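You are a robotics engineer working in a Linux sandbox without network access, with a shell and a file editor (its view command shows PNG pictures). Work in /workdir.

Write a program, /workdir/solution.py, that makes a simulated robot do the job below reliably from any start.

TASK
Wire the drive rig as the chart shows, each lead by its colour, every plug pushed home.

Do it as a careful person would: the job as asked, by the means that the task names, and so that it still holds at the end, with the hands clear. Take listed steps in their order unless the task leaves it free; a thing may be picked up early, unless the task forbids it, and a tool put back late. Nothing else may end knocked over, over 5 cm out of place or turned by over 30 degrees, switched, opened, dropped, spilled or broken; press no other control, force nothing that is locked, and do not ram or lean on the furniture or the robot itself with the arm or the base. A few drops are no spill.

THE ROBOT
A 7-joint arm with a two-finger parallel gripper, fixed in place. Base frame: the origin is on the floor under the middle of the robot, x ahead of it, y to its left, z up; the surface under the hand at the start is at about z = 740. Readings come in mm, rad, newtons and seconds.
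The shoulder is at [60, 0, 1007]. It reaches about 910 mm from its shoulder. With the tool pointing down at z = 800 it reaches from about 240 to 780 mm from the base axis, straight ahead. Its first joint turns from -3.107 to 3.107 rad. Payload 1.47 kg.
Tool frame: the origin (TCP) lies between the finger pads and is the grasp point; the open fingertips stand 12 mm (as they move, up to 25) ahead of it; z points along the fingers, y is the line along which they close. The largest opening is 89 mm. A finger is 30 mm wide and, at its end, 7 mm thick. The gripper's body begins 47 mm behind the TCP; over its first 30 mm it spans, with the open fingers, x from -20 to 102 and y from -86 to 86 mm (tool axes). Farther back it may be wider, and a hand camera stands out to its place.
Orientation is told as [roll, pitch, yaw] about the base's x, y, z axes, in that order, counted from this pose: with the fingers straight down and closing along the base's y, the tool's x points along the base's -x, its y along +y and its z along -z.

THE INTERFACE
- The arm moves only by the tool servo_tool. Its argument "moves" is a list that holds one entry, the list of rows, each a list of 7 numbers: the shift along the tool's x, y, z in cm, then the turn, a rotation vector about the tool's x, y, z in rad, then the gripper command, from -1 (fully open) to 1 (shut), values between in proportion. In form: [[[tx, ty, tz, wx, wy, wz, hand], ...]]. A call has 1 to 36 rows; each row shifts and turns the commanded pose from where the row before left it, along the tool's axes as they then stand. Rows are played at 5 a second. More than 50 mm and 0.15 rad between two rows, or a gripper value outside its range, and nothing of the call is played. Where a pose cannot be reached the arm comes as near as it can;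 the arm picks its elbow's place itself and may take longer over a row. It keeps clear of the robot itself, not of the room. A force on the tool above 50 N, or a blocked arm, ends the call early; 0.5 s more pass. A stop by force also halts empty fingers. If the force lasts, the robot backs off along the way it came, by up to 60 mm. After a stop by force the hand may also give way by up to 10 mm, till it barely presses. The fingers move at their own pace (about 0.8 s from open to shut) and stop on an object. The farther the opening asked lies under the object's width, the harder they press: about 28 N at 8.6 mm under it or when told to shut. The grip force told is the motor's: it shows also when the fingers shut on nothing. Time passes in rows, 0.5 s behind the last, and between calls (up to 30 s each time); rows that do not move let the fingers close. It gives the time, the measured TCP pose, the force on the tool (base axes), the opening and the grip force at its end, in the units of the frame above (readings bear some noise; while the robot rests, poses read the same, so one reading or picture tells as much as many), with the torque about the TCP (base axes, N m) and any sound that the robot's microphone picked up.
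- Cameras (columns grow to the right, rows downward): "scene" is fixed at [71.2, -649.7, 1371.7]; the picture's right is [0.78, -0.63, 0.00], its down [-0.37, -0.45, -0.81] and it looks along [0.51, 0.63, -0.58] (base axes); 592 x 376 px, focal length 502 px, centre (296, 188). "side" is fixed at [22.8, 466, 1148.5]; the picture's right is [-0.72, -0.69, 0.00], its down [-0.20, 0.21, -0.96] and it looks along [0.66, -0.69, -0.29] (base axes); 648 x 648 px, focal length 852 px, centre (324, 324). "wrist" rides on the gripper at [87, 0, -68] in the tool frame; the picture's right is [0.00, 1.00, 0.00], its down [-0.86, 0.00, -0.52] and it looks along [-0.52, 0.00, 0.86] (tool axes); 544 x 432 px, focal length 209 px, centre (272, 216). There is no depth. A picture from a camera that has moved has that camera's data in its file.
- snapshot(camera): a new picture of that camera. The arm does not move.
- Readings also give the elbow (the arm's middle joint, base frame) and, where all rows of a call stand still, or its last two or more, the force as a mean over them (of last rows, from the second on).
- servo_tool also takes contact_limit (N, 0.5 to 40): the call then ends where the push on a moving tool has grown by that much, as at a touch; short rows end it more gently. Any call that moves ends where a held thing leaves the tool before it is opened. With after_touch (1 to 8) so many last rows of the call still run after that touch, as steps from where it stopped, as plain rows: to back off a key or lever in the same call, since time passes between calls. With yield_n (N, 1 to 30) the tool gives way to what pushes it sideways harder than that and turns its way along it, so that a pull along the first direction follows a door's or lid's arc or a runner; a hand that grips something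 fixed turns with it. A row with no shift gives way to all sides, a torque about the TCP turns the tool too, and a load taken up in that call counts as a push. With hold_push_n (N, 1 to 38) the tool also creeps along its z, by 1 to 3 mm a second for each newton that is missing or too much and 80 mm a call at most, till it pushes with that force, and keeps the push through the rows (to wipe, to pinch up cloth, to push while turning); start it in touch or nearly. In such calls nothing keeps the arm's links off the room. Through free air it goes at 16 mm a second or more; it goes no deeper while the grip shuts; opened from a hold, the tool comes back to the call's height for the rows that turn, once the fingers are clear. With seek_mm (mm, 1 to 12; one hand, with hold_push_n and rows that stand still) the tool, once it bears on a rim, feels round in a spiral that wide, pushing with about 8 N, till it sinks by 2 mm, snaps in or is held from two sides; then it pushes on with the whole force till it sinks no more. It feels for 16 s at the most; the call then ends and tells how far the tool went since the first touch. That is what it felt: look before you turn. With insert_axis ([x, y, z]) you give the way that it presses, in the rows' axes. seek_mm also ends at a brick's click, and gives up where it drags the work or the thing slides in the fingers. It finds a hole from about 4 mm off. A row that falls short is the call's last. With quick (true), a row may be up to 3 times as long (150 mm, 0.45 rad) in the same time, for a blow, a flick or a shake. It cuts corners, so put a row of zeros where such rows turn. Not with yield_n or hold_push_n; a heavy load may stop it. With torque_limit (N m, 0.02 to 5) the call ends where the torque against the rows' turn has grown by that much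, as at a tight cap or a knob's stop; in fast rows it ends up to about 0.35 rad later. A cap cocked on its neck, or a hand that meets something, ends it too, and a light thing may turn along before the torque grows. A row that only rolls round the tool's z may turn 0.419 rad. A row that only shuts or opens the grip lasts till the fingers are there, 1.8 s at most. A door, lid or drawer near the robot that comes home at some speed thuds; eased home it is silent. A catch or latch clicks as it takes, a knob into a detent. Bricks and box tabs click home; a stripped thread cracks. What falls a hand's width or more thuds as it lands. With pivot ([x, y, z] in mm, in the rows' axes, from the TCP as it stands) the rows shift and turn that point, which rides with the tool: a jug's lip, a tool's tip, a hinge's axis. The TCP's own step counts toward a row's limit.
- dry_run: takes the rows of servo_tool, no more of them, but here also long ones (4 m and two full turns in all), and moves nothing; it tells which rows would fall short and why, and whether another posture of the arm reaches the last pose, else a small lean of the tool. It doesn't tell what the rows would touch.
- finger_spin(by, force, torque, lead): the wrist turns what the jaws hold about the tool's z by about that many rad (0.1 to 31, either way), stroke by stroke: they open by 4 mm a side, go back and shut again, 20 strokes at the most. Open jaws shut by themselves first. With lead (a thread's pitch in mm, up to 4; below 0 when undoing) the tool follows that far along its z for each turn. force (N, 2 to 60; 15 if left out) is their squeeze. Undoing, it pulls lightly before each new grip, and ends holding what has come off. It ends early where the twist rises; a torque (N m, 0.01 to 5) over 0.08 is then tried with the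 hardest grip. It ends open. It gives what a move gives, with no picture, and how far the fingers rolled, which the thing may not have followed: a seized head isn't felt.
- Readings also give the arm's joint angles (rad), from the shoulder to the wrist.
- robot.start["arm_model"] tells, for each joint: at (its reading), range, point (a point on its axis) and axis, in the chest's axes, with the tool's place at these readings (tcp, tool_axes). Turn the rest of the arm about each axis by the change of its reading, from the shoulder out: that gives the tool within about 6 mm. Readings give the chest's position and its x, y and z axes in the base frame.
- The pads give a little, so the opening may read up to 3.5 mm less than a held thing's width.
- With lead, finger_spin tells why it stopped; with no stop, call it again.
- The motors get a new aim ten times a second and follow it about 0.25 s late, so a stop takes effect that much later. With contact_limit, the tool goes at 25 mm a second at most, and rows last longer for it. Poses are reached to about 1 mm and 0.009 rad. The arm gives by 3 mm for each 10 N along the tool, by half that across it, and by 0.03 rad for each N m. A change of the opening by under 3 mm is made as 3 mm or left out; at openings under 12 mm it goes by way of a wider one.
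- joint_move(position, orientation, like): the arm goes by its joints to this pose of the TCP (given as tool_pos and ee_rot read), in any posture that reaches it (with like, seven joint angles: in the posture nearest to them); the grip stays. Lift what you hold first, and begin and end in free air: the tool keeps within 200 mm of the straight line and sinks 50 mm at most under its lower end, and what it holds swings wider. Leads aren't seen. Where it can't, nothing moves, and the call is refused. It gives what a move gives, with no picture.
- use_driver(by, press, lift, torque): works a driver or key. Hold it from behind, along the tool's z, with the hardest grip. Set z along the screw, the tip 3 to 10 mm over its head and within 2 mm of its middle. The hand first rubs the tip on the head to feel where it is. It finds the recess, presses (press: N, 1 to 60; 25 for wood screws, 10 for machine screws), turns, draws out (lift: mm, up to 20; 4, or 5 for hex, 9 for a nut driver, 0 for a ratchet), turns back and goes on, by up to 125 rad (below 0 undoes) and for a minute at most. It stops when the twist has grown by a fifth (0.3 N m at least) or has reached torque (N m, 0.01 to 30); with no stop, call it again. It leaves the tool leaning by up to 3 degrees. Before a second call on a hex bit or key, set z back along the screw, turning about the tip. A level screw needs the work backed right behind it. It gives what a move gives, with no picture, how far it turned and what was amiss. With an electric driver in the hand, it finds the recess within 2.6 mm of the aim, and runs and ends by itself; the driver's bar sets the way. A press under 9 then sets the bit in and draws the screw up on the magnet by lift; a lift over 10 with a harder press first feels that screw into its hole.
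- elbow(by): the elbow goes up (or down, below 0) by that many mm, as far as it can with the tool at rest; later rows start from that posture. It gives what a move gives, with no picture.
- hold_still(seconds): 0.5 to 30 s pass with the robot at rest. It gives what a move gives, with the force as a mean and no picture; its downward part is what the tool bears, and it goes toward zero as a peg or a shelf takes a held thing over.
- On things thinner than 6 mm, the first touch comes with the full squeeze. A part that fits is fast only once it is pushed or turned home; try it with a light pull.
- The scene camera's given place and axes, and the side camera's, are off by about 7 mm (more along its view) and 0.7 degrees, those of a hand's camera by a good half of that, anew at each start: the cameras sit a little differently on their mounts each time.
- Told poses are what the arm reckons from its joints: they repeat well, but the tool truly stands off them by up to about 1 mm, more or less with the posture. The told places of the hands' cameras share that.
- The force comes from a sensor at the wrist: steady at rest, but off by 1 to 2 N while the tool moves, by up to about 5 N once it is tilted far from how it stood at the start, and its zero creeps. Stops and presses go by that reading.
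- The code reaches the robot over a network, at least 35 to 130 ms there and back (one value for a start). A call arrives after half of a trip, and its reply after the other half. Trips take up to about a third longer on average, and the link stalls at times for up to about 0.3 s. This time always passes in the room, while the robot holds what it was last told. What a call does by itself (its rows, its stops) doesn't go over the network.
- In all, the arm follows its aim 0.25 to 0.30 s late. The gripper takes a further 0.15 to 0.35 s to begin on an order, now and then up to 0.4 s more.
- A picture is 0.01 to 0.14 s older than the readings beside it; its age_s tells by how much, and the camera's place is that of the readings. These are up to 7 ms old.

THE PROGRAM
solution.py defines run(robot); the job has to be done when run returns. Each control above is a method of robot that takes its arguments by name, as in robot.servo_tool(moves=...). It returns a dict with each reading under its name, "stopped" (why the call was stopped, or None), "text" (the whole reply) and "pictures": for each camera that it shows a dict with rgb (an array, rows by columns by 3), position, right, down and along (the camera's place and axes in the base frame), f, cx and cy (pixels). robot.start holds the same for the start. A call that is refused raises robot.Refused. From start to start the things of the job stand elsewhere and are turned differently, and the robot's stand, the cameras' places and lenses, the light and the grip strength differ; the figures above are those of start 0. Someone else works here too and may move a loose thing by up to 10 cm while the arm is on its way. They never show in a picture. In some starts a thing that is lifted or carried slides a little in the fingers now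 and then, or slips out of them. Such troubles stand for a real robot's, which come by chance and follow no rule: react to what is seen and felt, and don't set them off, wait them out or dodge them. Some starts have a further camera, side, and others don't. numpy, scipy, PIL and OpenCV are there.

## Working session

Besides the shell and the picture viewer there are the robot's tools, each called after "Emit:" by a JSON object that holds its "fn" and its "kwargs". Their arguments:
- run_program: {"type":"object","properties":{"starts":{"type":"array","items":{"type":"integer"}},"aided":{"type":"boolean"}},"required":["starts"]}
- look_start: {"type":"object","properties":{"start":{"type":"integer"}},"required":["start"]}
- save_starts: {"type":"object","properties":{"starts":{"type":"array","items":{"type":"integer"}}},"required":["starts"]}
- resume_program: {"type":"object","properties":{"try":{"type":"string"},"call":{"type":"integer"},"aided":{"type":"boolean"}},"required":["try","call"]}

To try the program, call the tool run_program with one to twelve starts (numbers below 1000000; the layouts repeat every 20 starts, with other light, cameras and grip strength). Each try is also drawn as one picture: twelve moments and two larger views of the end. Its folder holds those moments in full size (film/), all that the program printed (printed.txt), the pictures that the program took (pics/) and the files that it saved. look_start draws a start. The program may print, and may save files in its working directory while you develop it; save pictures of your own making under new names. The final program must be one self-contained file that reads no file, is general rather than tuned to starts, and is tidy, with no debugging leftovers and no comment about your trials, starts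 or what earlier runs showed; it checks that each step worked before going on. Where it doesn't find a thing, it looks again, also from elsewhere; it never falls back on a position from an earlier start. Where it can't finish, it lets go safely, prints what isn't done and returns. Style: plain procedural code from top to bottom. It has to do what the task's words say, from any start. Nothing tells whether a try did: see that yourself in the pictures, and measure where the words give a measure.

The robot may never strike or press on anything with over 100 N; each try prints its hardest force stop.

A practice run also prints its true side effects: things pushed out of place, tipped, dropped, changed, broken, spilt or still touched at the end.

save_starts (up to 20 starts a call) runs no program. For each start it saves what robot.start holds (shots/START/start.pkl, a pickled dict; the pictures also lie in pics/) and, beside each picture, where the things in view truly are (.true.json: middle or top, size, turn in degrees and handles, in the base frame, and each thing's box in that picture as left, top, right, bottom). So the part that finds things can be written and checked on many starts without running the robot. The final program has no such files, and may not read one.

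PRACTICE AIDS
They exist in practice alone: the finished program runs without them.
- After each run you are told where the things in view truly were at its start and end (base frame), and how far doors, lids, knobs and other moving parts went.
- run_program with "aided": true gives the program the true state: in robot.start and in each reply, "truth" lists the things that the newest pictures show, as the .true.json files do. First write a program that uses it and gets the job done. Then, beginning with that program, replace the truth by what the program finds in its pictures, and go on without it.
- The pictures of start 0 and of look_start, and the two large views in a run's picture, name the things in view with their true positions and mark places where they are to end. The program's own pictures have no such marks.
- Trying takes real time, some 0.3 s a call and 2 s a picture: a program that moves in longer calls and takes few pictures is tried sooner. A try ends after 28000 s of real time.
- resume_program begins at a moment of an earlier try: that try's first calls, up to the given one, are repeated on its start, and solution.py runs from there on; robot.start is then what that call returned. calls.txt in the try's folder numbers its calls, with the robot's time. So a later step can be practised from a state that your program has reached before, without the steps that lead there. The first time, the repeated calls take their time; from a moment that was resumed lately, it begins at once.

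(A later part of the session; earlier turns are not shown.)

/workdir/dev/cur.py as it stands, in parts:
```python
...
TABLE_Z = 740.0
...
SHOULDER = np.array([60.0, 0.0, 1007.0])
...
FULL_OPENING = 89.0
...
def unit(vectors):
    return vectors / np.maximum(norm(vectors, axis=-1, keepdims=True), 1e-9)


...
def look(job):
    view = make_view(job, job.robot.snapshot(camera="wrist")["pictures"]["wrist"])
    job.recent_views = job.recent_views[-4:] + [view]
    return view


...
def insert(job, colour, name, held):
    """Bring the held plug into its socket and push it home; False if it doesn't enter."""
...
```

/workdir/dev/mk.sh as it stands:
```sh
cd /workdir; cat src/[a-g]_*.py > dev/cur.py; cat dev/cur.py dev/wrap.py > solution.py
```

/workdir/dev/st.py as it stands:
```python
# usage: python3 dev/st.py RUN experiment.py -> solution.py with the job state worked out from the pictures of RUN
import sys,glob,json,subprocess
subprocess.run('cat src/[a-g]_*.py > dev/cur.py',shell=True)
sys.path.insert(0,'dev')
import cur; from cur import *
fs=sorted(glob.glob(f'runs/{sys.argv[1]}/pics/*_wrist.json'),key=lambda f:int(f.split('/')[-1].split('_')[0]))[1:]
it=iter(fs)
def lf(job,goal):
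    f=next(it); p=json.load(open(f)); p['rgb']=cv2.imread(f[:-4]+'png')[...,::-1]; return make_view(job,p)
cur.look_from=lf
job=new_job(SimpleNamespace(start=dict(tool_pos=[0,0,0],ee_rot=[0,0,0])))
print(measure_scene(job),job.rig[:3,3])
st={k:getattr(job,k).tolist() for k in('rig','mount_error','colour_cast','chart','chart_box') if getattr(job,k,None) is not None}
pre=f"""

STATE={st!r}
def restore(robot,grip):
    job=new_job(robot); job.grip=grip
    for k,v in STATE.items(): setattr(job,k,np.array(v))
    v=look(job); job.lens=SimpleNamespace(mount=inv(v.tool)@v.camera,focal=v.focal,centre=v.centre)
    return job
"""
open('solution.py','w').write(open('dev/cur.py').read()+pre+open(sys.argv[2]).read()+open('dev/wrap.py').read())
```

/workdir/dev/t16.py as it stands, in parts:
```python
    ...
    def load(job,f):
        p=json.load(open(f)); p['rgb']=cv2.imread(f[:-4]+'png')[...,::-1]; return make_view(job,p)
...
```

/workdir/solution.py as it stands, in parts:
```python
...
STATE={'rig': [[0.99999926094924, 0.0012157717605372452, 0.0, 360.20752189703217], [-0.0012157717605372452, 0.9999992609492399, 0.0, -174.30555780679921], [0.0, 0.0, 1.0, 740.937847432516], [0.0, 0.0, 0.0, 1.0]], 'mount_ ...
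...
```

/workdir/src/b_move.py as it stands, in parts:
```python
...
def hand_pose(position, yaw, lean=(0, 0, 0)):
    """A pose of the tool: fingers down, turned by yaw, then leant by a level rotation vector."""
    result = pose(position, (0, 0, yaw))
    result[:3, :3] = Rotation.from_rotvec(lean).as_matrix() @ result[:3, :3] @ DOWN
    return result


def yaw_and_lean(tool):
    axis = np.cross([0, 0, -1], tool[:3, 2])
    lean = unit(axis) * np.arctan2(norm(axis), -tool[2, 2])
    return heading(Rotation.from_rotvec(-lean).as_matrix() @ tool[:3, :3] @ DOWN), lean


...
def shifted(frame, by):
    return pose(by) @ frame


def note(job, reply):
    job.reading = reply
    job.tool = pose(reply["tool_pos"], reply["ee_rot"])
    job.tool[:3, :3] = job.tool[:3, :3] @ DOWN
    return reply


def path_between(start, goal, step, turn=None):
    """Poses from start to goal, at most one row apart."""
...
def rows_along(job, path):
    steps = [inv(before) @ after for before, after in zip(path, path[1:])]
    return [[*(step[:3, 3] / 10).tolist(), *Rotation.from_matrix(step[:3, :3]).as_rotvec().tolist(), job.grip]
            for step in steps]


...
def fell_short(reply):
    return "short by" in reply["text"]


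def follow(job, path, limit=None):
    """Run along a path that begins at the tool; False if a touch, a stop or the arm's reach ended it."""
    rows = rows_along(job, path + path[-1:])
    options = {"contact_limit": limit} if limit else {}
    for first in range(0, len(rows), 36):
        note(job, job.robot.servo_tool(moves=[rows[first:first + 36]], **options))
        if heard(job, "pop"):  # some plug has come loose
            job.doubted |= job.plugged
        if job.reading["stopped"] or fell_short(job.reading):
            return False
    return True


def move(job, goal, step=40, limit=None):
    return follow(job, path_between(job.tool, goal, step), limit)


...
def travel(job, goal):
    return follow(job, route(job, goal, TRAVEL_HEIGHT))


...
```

```bash
cd /workdir && sh dev/mk.sh && cp dev/cur.py solution.py && python3 -c "import solution"; rm -rf __pycache__; awk 'length>120' solution.py; grep -c "_LOG\|pickle\|STATE" solution.py; diff dev/final_v2.py solution.py; cp solution.py dev/final_v3.py; md5sum solution.py
```

```text
0
196a197,200
> def fell_short(reply):
>     return "short by" in reply["text"]
> 
> 
205c209
<         if job.reading["stopped"] or "short by" in job.reading["text"]:
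---
>         if job.reading["stopped"] or fell_short(job.reading):
243,245c247,253
<     """Bring the arm upright again if its first joint has wandered far from the hand's bearing."""
<     if abs(job.reading["joint angles"][0] - bearing(job.tool)) > 1.5:
<         travel(job, hand_pose((min(430, job.rig[0, 3] - 20), 0, TABLE_Z + 340), np.pi))
---
>     """Bring the arm upright again if it is stuck or its first joint has wandered far from the hand's bearing."""
>     if fell_short(job.reading) or abs(job.reading["joint angles"][0] - bearing(job.tool)) > 1.5:
>         rest = hand_pose((min(430, job.rig[0, 3] - 20), 0, TABLE_Z + 340), np.pi)
>         if not travel(job, rest):  # the hand can't rise close to the shoulder
>             outward = (job.tool[:3, 3] - SHOULDER) * [1, 1, 0]
>             move(job, shifted(job.tool, unit(outward) * max(0, 230 - norm(outward))), 10, 10)
>             travel(job, rest)
683,684c691
<     reply = job.robot.dry_run(moves=[rows_along(job, path[:-1:len(path) // 30 + 1] + path[-1:])])
<     return "short by" not in reply["text"]
---
>     return not fell_short(job.robot.dry_run(moves=[rows_along(job, path[:-1:len(path) // 30 + 1] + path[-1:])]))
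97008ca6e31ca282a7e0d8c6385f195e  solution.py
```

Emit:
{"fn": "run_program", "kwargs": {"starts": [152,153,154,155,156,157,158,159,160,161,162,163], "aided": false}}

```text
start 152: the program ran to its end; ended at 787 s after 349 calls; force stops 0; side effects: none; picture: runs/036_start152/film.png
truly, at the start (base frame, mm): blue rig lead middle [331.0, 131.0, 743.0]; blue plug middle [323.0, 6.0, 747.0], turned -173.0 degrees; blue plug middle [371.0, 12.0, 747.0], turned -173.0 degrees; red rig lead middle [610.0, 139.0, 743.0]; red plug middle [555.0, 27.0, 747.0], turned 165.0 degrees; red plug middle [601.0, 15.0, 747.0], turned 165.0 degrees; green rig lead middle [592.0, -246.0, 743.0]; green plug middle [521.0, -142.0, 747.0], turned 23.0 degrees; green plug middle [565.0, -123.0, 747.0], turned 23.0 degrees; orange rig lead middle [308.0, -242.0, 743.0]; orange plug middle [288.0, -118.0, 747.0], turned -2.0 degrees; orange plug middle [336.0, -120.0, 747.0], turned -2.0 degrees
truly, at the end (base frame, mm): blue rig lead middle [328.0, 74.0, 768.0]; blue plug middle [398.0, -83.0, 782.0], turned -90.0 degrees; blue plug middle [398.0, 184.0, 782.0], turned -88.0 degrees; red rig lead middle [364.0, 60.0, 767.0]; red plug middle [397.0, -41.0, 782.0], turned -90.0 degrees; red plug middle [397.0, 46.0, 782.0], turned -90.0 degrees; green rig lead middle [304.0, -279.0, 777.0]; green plug middle [398.0, -167.0, 782.0], turned -90.0 degrees; green plug middle [398.0, -306.0, 782.0], turned -90.0 degrees; orange rig lead middle [330.0, -306.0, 763.0]; orange plug middle [398.0, -209.0, 782.0], turned -90.0 degrees; orange plug middle [398.0, -354.0, 782.0], turned -90.0 degrees
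All four leads are plugged in.

start 153: the program ran to its end; ended at 888 s after 381 calls; force stops 0; side effects: none; picture: runs/036_start153/film.png
truly, at the start (base frame, mm): blue rig lead middle [331.0, 112.0, 743.0]; blue plug middle [287.0, 11.0, 747.0], turned 146.0 degrees; blue plug middle [327.0, -16.0, 747.0], turned 146.0 degrees; red rig lead middle [469.0, 140.0, 743.0]; red plug middle [472.0, 16.0, 747.0], turned -167.0 degrees; red plug middle [518.0, 27.0, 747.0], turned -167.0 degrees; green rig lead middle [526.0, -344.0, 743.0]; green plug middle [488.0, -221.0, 747.0], turned -5.0 degrees; green plug middle [536.0, -226.0, 747.0], turned -5.0 degrees; orange rig lead middle [283.0, -285.0, 743.0]; orange plug middle [217.0, -178.0, 747.0], turned 20.0 degrees; orange plug middle [262.0, -161.0, 747.0], turned 20.0 degrees; wiring chart middle [713.0, -154.0, 873.0], turned -93.0 degrees
truly, at the end (base frame, mm): blue rig lead middle [289.0, 62.0, 766.0]; blue plug middle [349.0, -83.0, 782.0], turned -90.0 degrees; blue plug middle [349.0, 185.0, 782.0], turned -90.0 degrees; red rig lead middle [324.0, 69.0, 772.0]; red plug middle [347.0, -41.0, 782.0], turned -91.0 degrees; red plug middle [346.0, 46.0, 782.0], turned -90.0 degrees; green rig lead middle [235.0, -257.0, 759.0]; green plug middle [348.0, -167.0, 782.0], turned -90.0 degrees; green plug middle [348.0, -305.0, 782.0], turned -92.0 degrees; orange rig lead middle [300.0, -318.0, 762.0]; orange plug middle [348.0, -209.0, 782.0], turned -90.0 degrees; orange plug middle [348.0, -354.0, 782.0], turned -91.0 degrees; wiring chart middle [713.0, -154.0, 873.0], turned -93.0 degrees
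All four leads are plugged in.

start 154: the program ran to its end; ended at 828 s after 366 calls; force stops 0; side effects: none; picture: runs/036_start154/film.png
truly, at the start (base frame, mm): blue rig lead middle [292.0, -32.0, 743.0]; blue plug middle [277.0, -156.0, 747.0], turned -176.0 degrees; blue plug middle [325.0, -153.0, 747.0], turned -176.0 degrees; red rig lead middle [583.0, -7.0, 743.0]; red plug middle [550.0, -126.0, 747.0], turned 176.0 degrees; red plug middle [598.0, -130.0, 747.0], turned 176.0 degrees; green rig lead middle [642.0, -421.0, 743.0]; green plug middle [559.0, -326.0, 747.0], turned 30.0 degrees; green plug middle [601.0, -302.0, 747.0], turned 30.0 degrees; orange rig lead middle [361.0, -382.0, 743.0]; orange plug middle [307.0, -269.0, 747.0], turned 15.0 degrees; orange plug middle [354.0, -257.0, 747.0], turned 15.0 degrees
truly, at the end (base frame, mm): blue rig lead middle [313.0, 18.0, 768.0]; blue plug middle [398.0, -133.0, 782.0], turned 90.0 degrees; blue plug middle [399.0, 135.0, 782.0], turned -90.0 degrees; red rig lead middle [324.0, 14.0, 774.0]; red plug middle [397.0, -91.0, 782.0], turned -90.0 degrees; red plug middle [396.0, -3.0, 782.0], turned -92.0 degrees; green rig lead middle [307.0, -337.0, 776.0]; green plug middle [398.0, -217.0, 782.0], turned -90.0 degrees; green plug middle [398.0, -356.0, 782.0], turned -90.0 degrees; orange rig lead middle [351.0, -373.0, 764.0]; orange plug middle [398.0, -259.0, 782.0], turned -89.0 degrees; orange plug middle [398.0, -404.0, 782.0], turned -90.0 degrees
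All four leads are plugged in.

start 155: the program ran to its end; ended at 6052 s after 10486 calls; force stops 0; side effects: none; picture: runs/036_start155/film.png
truly, at the start (base frame, mm): blue rig lead middle [371.0, 135.0, 743.0]; blue plug middle [354.0, 11.0, 747.0], turned -177.0 degrees; blue plug middle [402.0, 14.0, 747.0], turned -177.0 degrees; red rig lead middle [584.0, 142.0, 743.0]; red plug middle [558.0, 21.0, 747.0], turned 179.0 degrees; red plug middle [606.0, 21.0, 747.0], turned 179.0 degrees; green rig lead middle [601.0, -194.0, 743.0]; green plug middle [562.0, -75.0, 747.0], turned 8.0 degrees; green plug middle [609.0, -69.0, 747.0], turned 7.0 degrees; orange rig lead middle [370.0, -226.0, 743.0]; orange plug middle [375.0, -101.0, 747.0], turned -13.0 degrees; orange plug middle [421.0, -112.0, 747.0], turned -13.0 degrees
truly, at the end (base frame, mm): blue rig lead middle [357.0, 142.0, 757.0]; blue plug middle [383.0, -55.0, 749.0], turned 133.0 degrees; blue plug middle [448.0, 284.0, 782.0], turned -88.0 degrees; red rig lead middle [584.0, 142.0, 743.0]; red plug middle [558.0, 21.0, 747.0], turned 179.0 degrees; red plug middle [606.0, 21.0, 747.0], turned 179.0 degrees; green rig lead middle [601.0, -194.0, 743.0]; green plug middle [562.0, -75.0, 747.0], turned 8.0 degrees; green plug middle [609.0, -69.0, 747.0], turned 7.0 degrees; orange rig lead middle [370.0, -226.0, 743.0]; orange plug middle [375.0, -101.0, 747.0], turned -13.0 degrees; orange plug middle [421.0, -112.0, 747.0], turned -13.0 degrees
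Not done: blue into drive SPEED, orange into motor POWER, orange into drive MOTOR, green into drive ENC, green into motor ENC, red into drive POWER, red into supply 24 V.

start 156: the program ran to its end; ended at 791 s after 342 calls; force stops 0; side effects: none; picture: runs/036_start156/film.png
truly, at the start (base frame, mm): blue rig lead middle [334.0, 58.0, 743.0]; blue plug middle [284.0, -50.0, 747.0], turned 155.0 degrees; blue plug middle [328.0, -70.0, 747.0], turned 155.0 degrees; red rig lead middle [534.0, 103.0, 743.0]; red plug middle [518.0, -23.0, 747.0], turned -164.0 degrees; red plug middle [564.0, -10.0, 747.0], turned -164.0 degrees; green rig lead middle [599.0, -279.0, 743.0]; green plug middle [564.0, -159.0, 747.0], turned 5.0 degrees; green plug middle [612.0, -154.0, 747.0], turned 5.0 degrees; orange rig lead middle [264.0, -278.0, 743.0]; orange plug middle [267.0, -153.0, 747.0], turned -12.0 degrees; orange plug middle [313.0, -163.0, 747.0], turned -12.0 degrees
truly, at the end (base frame, mm): blue rig lead middle [345.0, 66.0, 764.0]; blue plug middle [398.0, -83.0, 782.0], turned -90.0 degrees; blue plug middle [398.0, 185.0, 782.0], turned -90.0 degrees; red rig lead middle [370.0, 66.0, 768.0]; red plug middle [396.0, -40.0, 782.0], turned -92.0 degrees; red plug middle [397.0, 46.0, 782.0], turned -90.0 degrees; green rig lead middle [284.0, -224.0, 772.0]; green plug middle [398.0, -167.0, 782.0], turned -90.0 degrees; green plug middle [398.0, -306.0, 782.0], turned 89.0 degrees; orange rig lead middle [308.0, -310.0, 760.0]; orange plug middle [398.0, -209.0, 782.0], turned -90.0 degrees; orange plug middle [398.0, -354.0, 782.0], turned -91.0 degrees
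All four leads are plugged in.

start 157: the program ran to its end; ended at 658 s after 292 calls; force stops 0; side effects: none; picture: runs/036_start157/film.png
truly, at the start (base frame, mm): blue rig lead middle [343.0, 167.0, 742.0]; blue plug middle [378.0, 47.0, 747.0], turned -153.0 degrees; blue plug middle [420.0, 69.0, 747.0], turned -153.0 degrees; red rig lead middle [634.0, 237.0, 743.0]; red plug middle [640.0, 113.0, 747.0], turned -166.0 degrees; red plug middle [686.0, 125.0, 747.0], turned -166.0 degrees; green rig lead middle [732.0, -146.0, 743.0]; green plug middle [650.0, -52.0, 747.0], turned 30.0 degrees; green plug middle [691.0, -28.0, 747.0], turned 30.0 degrees; orange rig lead middle [415.0, -189.0, 743.0]; orange plug middle [368.0, -73.0, 747.0], turned 11.0 degrees; orange plug middle [416.0, -64.0, 747.0], turned 11.0 degrees
truly, at the end (base frame, mm): blue rig lead middle [397.0, 151.0, 761.0]; blue plug middle [499.0, 17.0, 782.0], turned -90.0 degrees; blue plug middle [499.0, 285.0, 782.0], turned -90.0 degrees; red rig lead middle [463.0, 159.0, 768.0]; red plug middle [497.0, 59.0, 782.0], turned -91.0 degrees; red plug middle [496.0, 146.0, 783.0], turned -89.0 degrees; green rig lead middle [425.0, -179.0, 772.0]; green plug middle [498.0, -67.0, 782.0], turned -90.0 degrees; green plug middle [498.0, -206.0, 782.0], turned -92.0 degrees; orange rig lead middle [439.0, -220.0, 761.0]; orange plug middle [498.0, -109.0, 782.0], turned -90.0 degrees; orange plug middle [498.0, -253.0, 782.0], turned -92.0 degrees
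All four leads are plugged in.

start 158: the program ran to its end; ended at 6142 s after 2811 calls; force stops 1, the hardest at 50 N; side effects: none; picture: runs/036_start158/film.png
truly, at the start (base frame, mm): blue rig lead middle [307.0, -39.0, 743.0]; blue plug middle [345.0, -159.0, 747.0], turned -151.0 degrees; blue plug middle [387.0, -136.0, 747.0], turned -151.0 degrees; red rig lead middle [685.0, -40.0, 743.0]; red plug middle [616.0, -133.0, 747.0], turned 141.0 degrees; red plug middle [653.0, -163.0, 747.0], turned 141.0 degrees; green rig lead middle [619.0, -371.0, 743.0]; green plug middle [607.0, -243.0, 747.0], turned -18.0 degrees; green plug middle [653.0, -258.0, 747.0], turned -18.0 degrees; orange rig lead middle [333.0, -412.0, 743.0]; orange plug middle [333.0, -287.0, 747.0], turned -11.0 degrees; orange plug middle [381.0, -297.0, 747.0], turned -11.0 degrees
truly, at the end (base frame, mm): blue rig lead middle [399.0, -58.0, 755.0]; blue plug middle [448.0, -183.0, 782.0], turned -90.0 degrees; blue plug middle [448.0, 85.0, 782.0], turned -91.0 degrees; red rig lead middle [366.0, -60.0, 752.0]; red plug middle [270.0, -111.0, 680.0], turned 89.0 degrees; red plug middle [442.0, -54.0, 783.0], turned -89.0 degrees; green rig lead middle [370.0, -280.0, 761.0]; green plug middle [448.0, -267.0, 782.0], turned -89.0 degrees; green plug middle [448.0, -406.0, 782.0], turned -90.0 degrees; orange rig lead middle [404.0, -363.0, 768.0]; orange plug middle [448.0, -454.0, 782.0], turned -89.0 degrees; orange plug middle [448.0, -309.0, 782.0], turned -91.0 degrees
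Not done: red into drive POWER.

start 159: the program ran to its end; ended at 807 s after 378 calls; force stops 0; side effects: none; picture: runs/036_start159/film.png
truly, at the start (base frame, mm): blue rig lead middle [449.0, -77.0, 743.0]; blue plug middle [403.0, -193.0, 747.0], turned 170.0 degrees; blue plug middle [450.0, -202.0, 747.0], turned 170.0 degrees; red rig lead middle [645.0, -48.0, 743.0]; red plug middle [648.0, -175.0, 747.0], turned -155.0 degrees; red plug middle [691.0, -155.0, 747.0], turned -155.0 degrees; green rig lead middle [672.0, -366.0, 743.0]; green plug middle [628.0, -248.0, 747.0], turned 9.0 degrees; green plug middle [676.0, -240.0, 747.0], turned 9.0 degrees; orange rig lead middle [408.0, -444.0, 743.0]; orange plug middle [414.0, -319.0, 747.0], turned -14.0 degrees; orange plug middle [461.0, -330.0, 747.0], turned -14.0 degrees
truly, at the end (base frame, mm): blue rig lead middle [427.0, -53.0, 766.0]; blue plug middle [498.0, -183.0, 782.0], turned 90.0 degrees; blue plug middle [498.0, 85.0, 782.0], turned -89.0 degrees; red rig lead middle [387.0, -63.0, 772.0]; red plug middle [496.0, -141.0, 782.0], turned -91.0 degrees; red plug middle [496.0, -54.0, 781.0], turned -45.0 degrees; green rig lead middle [437.0, -382.0, 775.0]; green plug middle [498.0, -267.0, 782.0], turned -90.0 degrees; green plug middle [498.0, -406.0, 782.0], turned -90.0 degrees; orange rig lead middle [383.0, -391.0, 759.0]; orange plug middle [498.0, -309.0, 782.0], turned -90.0 degrees; orange plug middle [498.0, -454.0, 782.0], turned -90.0 degrees
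All four leads are plugged in.

start 160: the program ran to its end; ended at 795 s after 368 calls; force stops 0; side effects: none; picture: runs/036_start160/film.png
truly, at the start (base frame, mm): blue rig lead middle [461.0, 9.0, 743.0]; blue plug middle [466.0, -117.0, 747.0], turned -167.0 degrees; blue plug middle [512.0, -106.0, 747.0], turned -167.0 degrees; red rig lead middle [733.0, 15.0, 743.0]; red plug middle [678.0, -95.0, 747.0], turned 165.0 degrees; red plug middle [724.0, -108.0, 747.0], turned 165.0 degrees; green rig lead middle [710.0, -355.0, 743.0]; green plug middle [728.0, -227.0, 747.0], turned -34.0 degrees; green plug middle [768.0, -254.0, 747.0], turned -34.0 degrees; orange rig lead middle [504.0, -376.0, 743.0]; orange plug middle [460.0, -266.0, 747.0], turned 23.0 degrees; orange plug middle [505.0, -247.0, 747.0], turned 23.0 degrees
truly, at the end (base frame, mm): blue rig lead middle [489.0, 16.0, 764.0]; blue plug middle [548.0, -133.0, 782.0], turned -90.0 degrees; blue plug middle [549.0, 135.0, 782.0], turned -90.0 degrees; red rig lead middle [431.0, -34.0, 758.0]; red plug middle [546.0, -91.0, 782.0], turned -90.0 degrees; red plug middle [547.0, -4.0, 782.0], turned -90.0 degrees; green rig lead middle [481.0, -334.0, 770.0]; green plug middle [548.0, -217.0, 782.0], turned -90.0 degrees; green plug middle [548.0, -355.0, 783.0], turned -93.0 degrees; orange rig lead middle [500.0, -369.0, 763.0]; orange plug middle [548.0, -259.0, 782.0], turned -90.0 degrees; orange plug middle [548.0, -404.0, 782.0], turned -90.0 degrees
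All four leads are plugged in.

start 161: the program ran to its end; ended at 652 s after 291 calls; force stops 0; side effects: none; picture: runs/036_start161/film.png
truly, at the start (base frame, mm): blue rig lead middle [338.0, 99.0, 743.0]; blue plug middle [335.0, -26.0, 747.0], turned -170.0 degrees; blue plug middle [382.0, -18.0, 747.0], turned -170.0 degrees; red rig lead middle [615.0, 165.0, 743.0]; red plug middle [591.0, 43.0, 747.0], turned 180.0 degrees; red plug middle [639.0, 43.0, 747.0], turned 180.0 degrees; green rig lead middle [627.0, -185.0, 743.0]; green plug middle [589.0, -65.0, 747.0], turned 7.0 degrees; green plug middle [637.0, -59.0, 747.0], turned 7.0 degrees; orange rig lead middle [301.0, -266.0, 743.0]; orange plug middle [324.0, -143.0, 747.0], turned -22.0 degrees; orange plug middle [368.0, -161.0, 747.0], turned -22.0 degrees
truly, at the end (base frame, mm): blue rig lead middle [353.0, 62.0, 770.0]; blue plug middle [448.0, -83.0, 782.0], turned 89.0 degrees; blue plug middle [449.0, 185.0, 782.0], turned -90.0 degrees; red rig lead middle [413.0, 59.0, 766.0]; red plug middle [447.0, -41.0, 782.0], turned -91.0 degrees; red plug middle [446.0, 46.0, 781.0], turned -91.0 degrees; green rig lead middle [434.0, -257.0, 768.0]; green plug middle [448.0, -167.0, 782.0], turned -91.0 degrees; green plug middle [447.0, -306.0, 782.0], turned -91.0 degrees; orange rig lead middle [331.0, -285.0, 757.0]; orange plug middle [448.0, -209.0, 782.0], turned -90.0 degrees; orange plug middle [448.0, -354.0, 782.0], turned -90.0 degrees
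All four leads are plugged in.

start 162: the program ran to its end; ended at 983 s after 397 calls; force stops 1, the hardest at 51 N; side effects: none; picture: runs/036_start162/film.png
truly, at the start (base frame, mm): blue rig lead middle [315.0, 202.0, 743.0]; blue plug middle [282.0, 81.0, 747.0], turned 176.0 degrees; blue plug middle [330.0, 78.0, 747.0], turned 176.0 degrees; red rig lead middle [514.0, 158.0, 743.0]; red plug middle [460.0, 47.0, 747.0], turned 165.0 degrees; red plug middle [507.0, 34.0, 747.0], turned 165.0 degrees; green rig lead middle [557.0, -226.0, 743.0]; green plug middle [470.0, -136.0, 747.0], turned 33.0 degrees; green plug middle [510.0, -110.0, 747.0], turned 33.0 degrees; orange rig lead middle [247.0, -162.0, 743.0]; orange plug middle [242.0, -37.0, 747.0], turned -9.0 degrees; orange plug middle [290.0, -45.0, 747.0], turned -9.0 degrees; wiring chart middle [711.0, -103.0, 873.0], turned -88.0 degrees
truly, at the end (base frame, mm): blue rig lead middle [292.0, 167.0, 766.0]; blue plug middle [348.0, 17.0, 782.0], turned -91.0 degrees; blue plug middle [348.0, 284.0, 782.0], turned -88.0 degrees; red rig lead middle [263.0, 162.0, 772.0]; red plug middle [347.0, 59.0, 782.0], turned -91.0 degrees; red plug middle [347.0, 146.0, 782.0], turned -89.0 degrees; green rig lead middle [239.0, -156.0, 774.0]; green plug middle [348.0, -206.0, 782.0], turned 90.0 degrees; green plug middle [348.0, -67.0, 782.0], turned -89.0 degrees; orange rig lead middle [271.0, -212.0, 764.0]; orange plug middle [348.0, -109.0, 782.0], turned -90.0 degrees; orange plug middle [348.0, -254.0, 782.0], turned -90.0 degrees; wiring chart middle [711.0, -103.0, 873.0], turned -88.0 degrees
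All four leads are plugged in.

start 163: the program ran to its end; ended at 670 s after 284 calls; force stops 0; side effects: none; picture: runs/036_start163/film.png
truly, at the start (base frame, mm): blue rig lead middle [438.0, 154.0, 743.0]; blue plug middle [376.0, 45.0, 747.0], turned 161.0 degrees; blue plug middle [422.0, 29.0, 747.0], turned 161.0 degrees; red rig lead middle [719.0, 172.0, 743.0]; red plug middle [649.0, 70.0, 747.0], turned 157.0 degrees; red plug middle [693.0, 51.0, 747.0], turned 157.0 degrees; green rig lead middle [679.0, -249.0, 743.0]; green plug middle [661.0, -122.0, 747.0], turned -14.0 degrees; green plug middle [708.0, -133.0, 747.0], turned -14.0 degrees; orange rig lead middle [453.0, -191.0, 743.0]; orange plug middle [386.0, -94.0, 747.0], turned 37.0 degrees; orange plug middle [424.0, -66.0, 747.0], turned 37.0 degrees
truly, at the end (base frame, mm): blue rig lead middle [454.0, 175.0, 761.0]; blue plug middle [498.0, 17.0, 782.0], turned 90.0 degrees; blue plug middle [498.0, 285.0, 782.0], turned -90.0 degrees; red rig lead middle [474.0, 169.0, 772.0]; red plug middle [497.0, 59.0, 782.0], turned -91.0 degrees; red plug middle [497.0, 146.0, 782.0], turned -90.0 degrees; green rig lead middle [387.0, -162.0, 759.0]; green plug middle [499.0, -67.0, 782.0], turned -90.0 degrees; green plug middle [498.0, -206.0, 782.0], turned -91.0 degrees; orange rig lead middle [449.0, -217.0, 764.0]; orange plug middle [498.0, -109.0, 782.0], turned -90.0 degrees; orange plug middle [498.0, -254.0, 782.0], turned -90.0 degrees; wiring chart middle [853.0, -13.0, 873.0], turned -94.0 degrees
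All four leads are plugged in.
```

```bash
cd /workdir; sed -n 44,130p runs/036_start155/calls.txt | sed 's/servo_tool/sv/;s/snapshot/pic/;s/ s / /' | tr '\n' ';'; ls runs/036_start155/film
```

```text
44 116.1 pic;45 118.1 sv;46 118.2 pic;47 120.7 sv;48 120.8 pic;49 125.8 dry_run;50 130.1 sv;51 130.2 pic;52 136.7 dry_run;53 137.7 sv;54 139.8 sv;55 141.9 sv;56 143.6 sv;57 145.2 sv;58 158.5 sv;59 158.6 pic;60 162.2 sv;61 163.5 sv;62 166.0 sv;63 168.1 sv;64 169.1 sv;65 170.3 sv;66 171.7 sv;67 173.2 sv;68 175.2 sv;69 175.3 pic;70 177.5 sv;71 177.7 pic;72 180.4 sv;73 180.5 pic;74 182.9 sv;75 183.1 pic;76 191.5 sv;77 191.6 pic;78 194.1 sv;79 194.2 pic;80 198.9 dry_run;81 205.6 sv;82 205.7 pic;83 212.4 dry_run;84 213.4 sv;85 215.3 sv;86 217.3 sv;87 218.7 sv;88 220.3 sv;89 224.6 sv;90 230.9 sv;91 231.0 pic;92 235.1 sv;93 237.3 sv;94 238.8 sv;95 240.4 sv;96 242.3 sv;97 242.4 pic;98 243.7 sv;99 243.8 pic;100 244.6 sv;101 244.7 pic;102 249.2 dry_run;103 249.3 dry_run;104 249.4 dry_run;105 249.5 dry_run;106 249.6 dry_run;107 249.7 dry_run;108 250.5 sv;109 251.6 sv;110 252.4 sv;111 253.5 sv;112 253.6 pic;113 254.8 sv;114 254.9 pic;115 255.8 sv;116 255.9 pic;117 260.6 dry_run;118 260.7 dry_run;119 260.8 dry_run;120 260.9 dry_run;121 261.1 dry_run;122 261.2 dry_run;123 262.0 sv;124 263.0 sv;125 263.9 sv;126 264.8 sv;127 264.9 pic;128 266.2 sv;129 266.3 pic;130 267.2 sv;00_0s.png
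01_137s.png
02_293s.png
03_686s.png
04_1039s.png
05_1571s.png
06_2140s.png
07_3069s.png
08_3583s.png
09_4402s.png
10_5136s.png
11_6052s.png
```

View /workdir/runs/036_start155/film.png

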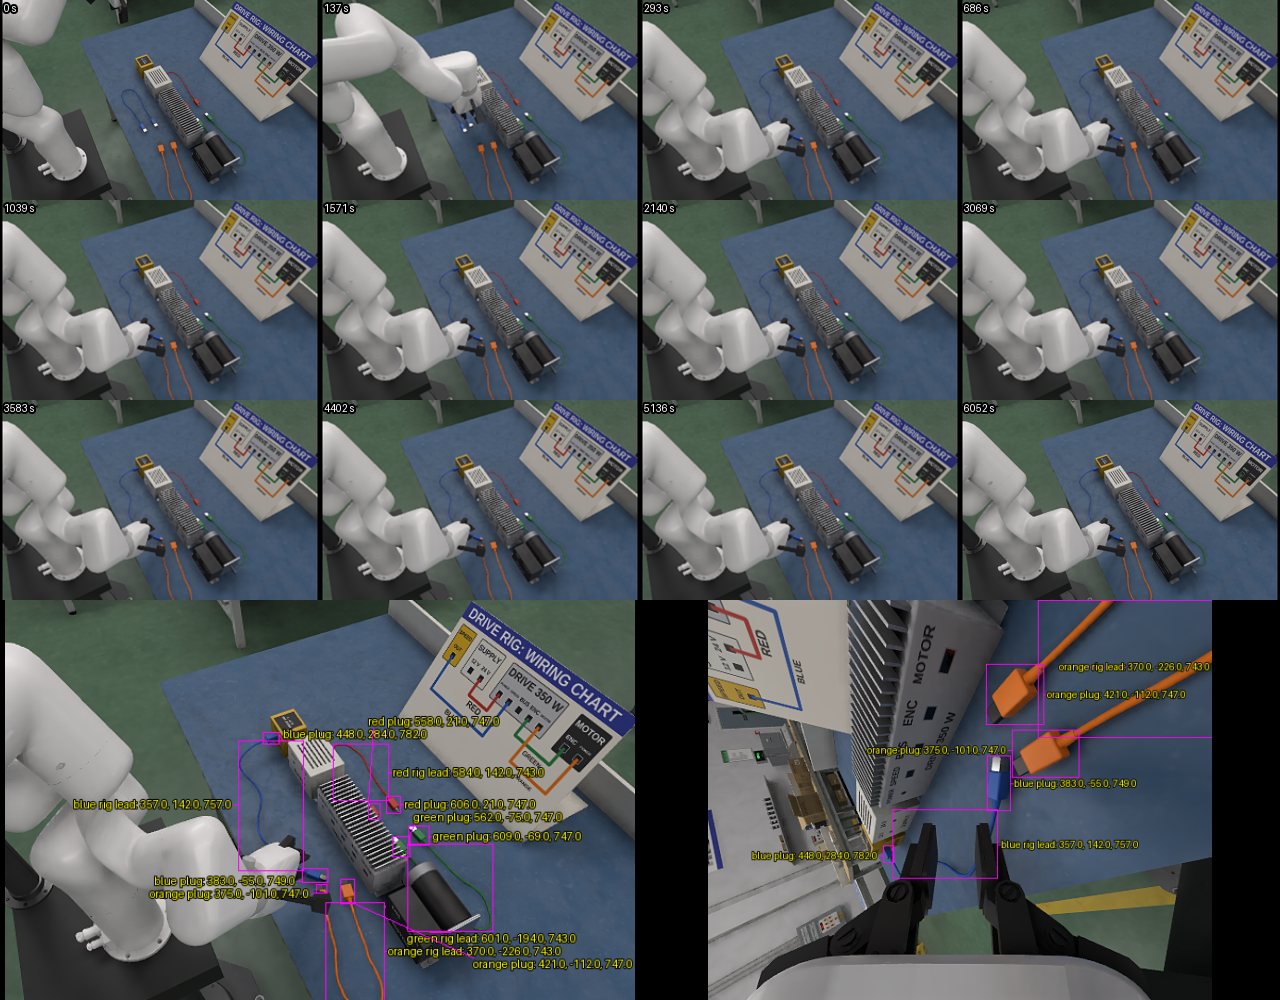

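```bash
cd /workdir && cat > dev/x5.py <<'E'


def run(robot):
    job=restore(robot,1-2*25/FULL_OPENING)
    def say(t):
        r=job.reading; tool=job.tool; axis=tool[:3,2]; fl=tool[:3,3]-247*axis-SHOULDER; j=fl-76*unit(fl-axis*(fl@axis))
        print(t,r['tool_pos'],r['ee_rot'],r['joint angles'],'flange',fl.round(),round(norm(fl[:2])),round(norm(j)),r['text'].split('out of reach')[-1][30:130].replace('\n',' ') if fell_short(r) else '')
    def dry(t,path):
        r=robot.dry_run(moves=[rows_along(job,path[:-1:len(path)//30+1]+path[-1:])]); print('  dry',t,r['text'][:150].replace('\n',' '))
    say('start')
    rest=hand_pose((min(430, job.rig[0, 3] - 20), 0, TABLE_Z + 340), np.pi)
    out=unit((job.tool[:3,3]-SHOULDER)*[1,1,0])
    dry('out',path_between(job.tool,shifted(job.tool,40*out),10))
    dry('down',path_between(job.tool,shifted(job.tool,(0,0,-10)),10))
    up=hand_pose(job.tool[:3,3],yaw_and_lean(job.tool)[0])
    dry('upright',path_between(job.tool,up,10))
    print(move(job,up,10,10)); say('upright')
    print(travel(job,rest)); say('rest')
    note(job, job.robot.joint_move(position=job.reading["tool_pos"], orientation=job.reading["ee_rot"], like=[0, -0.3, 0, 2, 0, 1.4, 0])); say('jm')
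E
python3 dev/st.py 036_start155 dev/x5.py; python3 - <<'E'
import glob,json,sys,numpy as np
sys.path.insert(0,'/workdir/dev')
run='036_start158'
fs=sorted(glob.glob(f'/workdir/runs/{run}/pics/*_wrist.json'),key=lambda f:int(f.split('/')[-1].split('_')[0]))[1:]
snaps=[c for c in (l.split() for l in open(f'/workdir/runs/{run}/calls.txt')) if c[-1]=='snapshot']
print(len(fs),len(snaps))
for f,c in list(zip(fs,snaps))[55:150]:
    j=json.load(open(f)); print(f.split('/')[-1].split('_')[0],c[0],int(float(c[1])),*[round(x) for x in j['position']],end='|')
E
```

```text
True [459.46367225 -25.99798993 740.15023994]
783 783
273 234 536 371 220 880|280 240 551 441 124 1008|282 242 554 358 176 917|284 244 557 357 44 916|287 247 567 278 199 849|298 256 606 486 -432 898|312 270 631 434 -408 940|314 272 635 589 -97 1032|317 274 640 612 -203 917|319 276 642 612 -71 917|322 279 650 568 -198 882|332 288 678 494 -144 896|345 301 710 436 -142 939|347 303 712 588 -98 1035|350 305 717 615 -17 916|352 307 720 615 -148 917|355 310 730 634 -174 871|365 319 761 502 -56 887|373 327 782 436 -55 938|375 329 784 362 39 980|377 331 785 436 83 938|392 345 805 435 85 939|394 347 808 436 -185 937|405 358 825 435 -185 938|407 360 828 436 -455 938|424 376 855 435 -457 940|426 378 858 435 -310 938|433 385 869 436 -312 939|440 392 880 436 -312 938|454 405 902 490 -312 892|465 416 919 435 -311 939|467 418 921 437 -269 938|469 420 924 442 123 1008|471 422 927 440 -98 1010|473 424 929 395 -245 917|475 426 932 392 -376 917|479 429 950 291 -317 881|486 436 968 291 -316 854|492 442 989 441 -367 1008|494 444 992 379 -401 916|497 446 994 381 -270 917|500 449 1004 343 -414 879|506 455 1020 439 -366 1009|508 457 1023 383 -406 916|510 459 1025 384 -276 918|513 462 1035 341 -414 879|523 471 1057 441 -367 1009|525 473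 1060 400 -411 917|527 475 1063 399 -281 917|530 478 1073 384 -437 876|538 486 1094 492 -268 900|556 503 1124 436 -268 940|563 510 1135 435 -268 938|570 517 1146 436 -269 938|577 524 1157 436 -268 938|585 531 1169 435 -269 939|593 539 1183 436 -270 939|595 541 1185 441 -367 1009|597 543 1187 478 -264 916|599 545 1190 346 -263 918|602 548 1206 458 -210 901|612 557 1230 441 -368 1009|614 559 1233 366 -306 918|616 561 1235 459 -216 916|619 564 1244 446 -197 888|631 576 1276 344 -67 898|639 583 1301 442 -97 1008|641 585 1304 414 -254 917|643 587 1307 321 -346 917|646 590 1315 309 -369 870|656 600 1344 363 64 897|662 606 1359 435 -408 940|664 608 1361 440 -96 1009|666 610 1364 384 -93 918|669 612 1366 385 38 916|672 615 1372 453 -60 880|681 624 1411 500 -414 896|694 637 1434 434 -407 937|696 639 1437 435 -142 939|710 652 1456 436 -142 939|712 654 1458 436 -56 938|725 667 1477 436 -56 938|727 669 1479 363 39 980|729 671 1480 436 84 940|742 684 1499 436 83 939|744 686 1502 436 -185 938|758 699 1521 435 -186 939|760 701 1524 436 -455 939|773 714 1542 435 -455 938|775 716 1545 435 -311 940|777 718 1546 441 -368 1009|779 720 1550 327 -173 917|781 722 1552 326 -44 917|784 725 1560 346 -35 884|790 731 1572 439 -96 1009|
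```

Emit:
{"fn": "resume_program", "kwargs": {"try": "036_start155", "call": 108, "aided": true}}

```text
start 155: the program ran to its end; ended at 258 s after 7 calls; force stops 0; side effects: none; picture: runs/037_start155/film.png
truly, at the start (base frame, mm): blue rig lead middle [371.0, 135.0, 743.0]; blue plug middle [354.0, 11.0, 747.0], turned -177.0 degrees; blue plug middle [402.0, 14.0, 747.0], turned -177.0 degrees; red rig lead middle [584.0, 142.0, 743.0]; red plug middle [558.0, 21.0, 747.0], turned 179.0 degrees; red plug middle [606.0, 21.0, 747.0], turned 179.0 degrees; green rig lead middle [601.0, -194.0, 743.0]; green plug middle [562.0, -75.0, 747.0], turned 8.0 degrees; green plug middle [609.0, -69.0, 747.0], turned 7.0 degrees; orange rig lead middle [370.0, -226.0, 743.0]; orange plug middle [375.0, -101.0, 747.0], turned -13.0 degrees; orange plug middle [421.0, -112.0, 747.0], turned -13.0 degrees
truly, at the end (base frame, mm): blue rig lead middle [357.0, 142.0, 757.0]; blue plug middle [383.0, -55.0, 749.0], turned 133.0 degrees; blue plug middle [448.0, 284.0, 782.0], turned -88.0 degrees; red rig lead middle [584.0, 142.0, 743.0]; red plug middle [558.0, 21.0, 747.0], turned 179.0 degrees; red plug middle [606.0, 21.0, 747.0], turned 179.0 degrees; green rig lead middle [601.0, -194.0, 743.0]; green plug middle [562.0, -75.0, 747.0], turned 8.0 degrees; green plug middle [609.0, -69.0, 747.0], turned 7.0 degrees; orange rig lead middle [370.0, -226.0, 743.0]; orange plug middle [375.0, -101.0, 747.0], turned -13.0 degrees; orange plug middle [421.0, -112.0, 747.0], turned -13.0 degrees
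start [339.6, -63.4, 831.9] [-0.857, 0.063, 2.155] [-0.808, -0.463, 0.157, 3.068, 1.484, 0.852, -0.939] flange [ 118. -158.  -14.] 197 123  can: row 1 (row 1: the arm would meet the robot's body; short by 34.0 mm and 0.0 rad) joints allow 
  dry out every row is in reach
  dry down every row is in reach
  dry upright every row is in reach
True
upright [339.3, -63.7, 832.2] [-0.002, 0.0, 2.183] [-0.997, -0.557, 0.855, 2.829, 0.597, 0.792, 0.291] flange [279. -64.  72.] 286 222 
True
rest [431.0, -0.2, 1080.4] [-0.003, -0.002, 3.142] [-0.806, -0.471, 0.623, 2.066, 0.272, 1.473, -0.264] flange [371.  -1. 320.] 371 436 
jm [431.2, -0.4, 1080.0] [-0.002, -0.002, 3.14] [-0.002, -0.361, -0.002, 2.077, 0.002, 1.428, -0.002] flange [372.  -1. 320.] 372 436 
cpu 1 calls 8 pics 1
```

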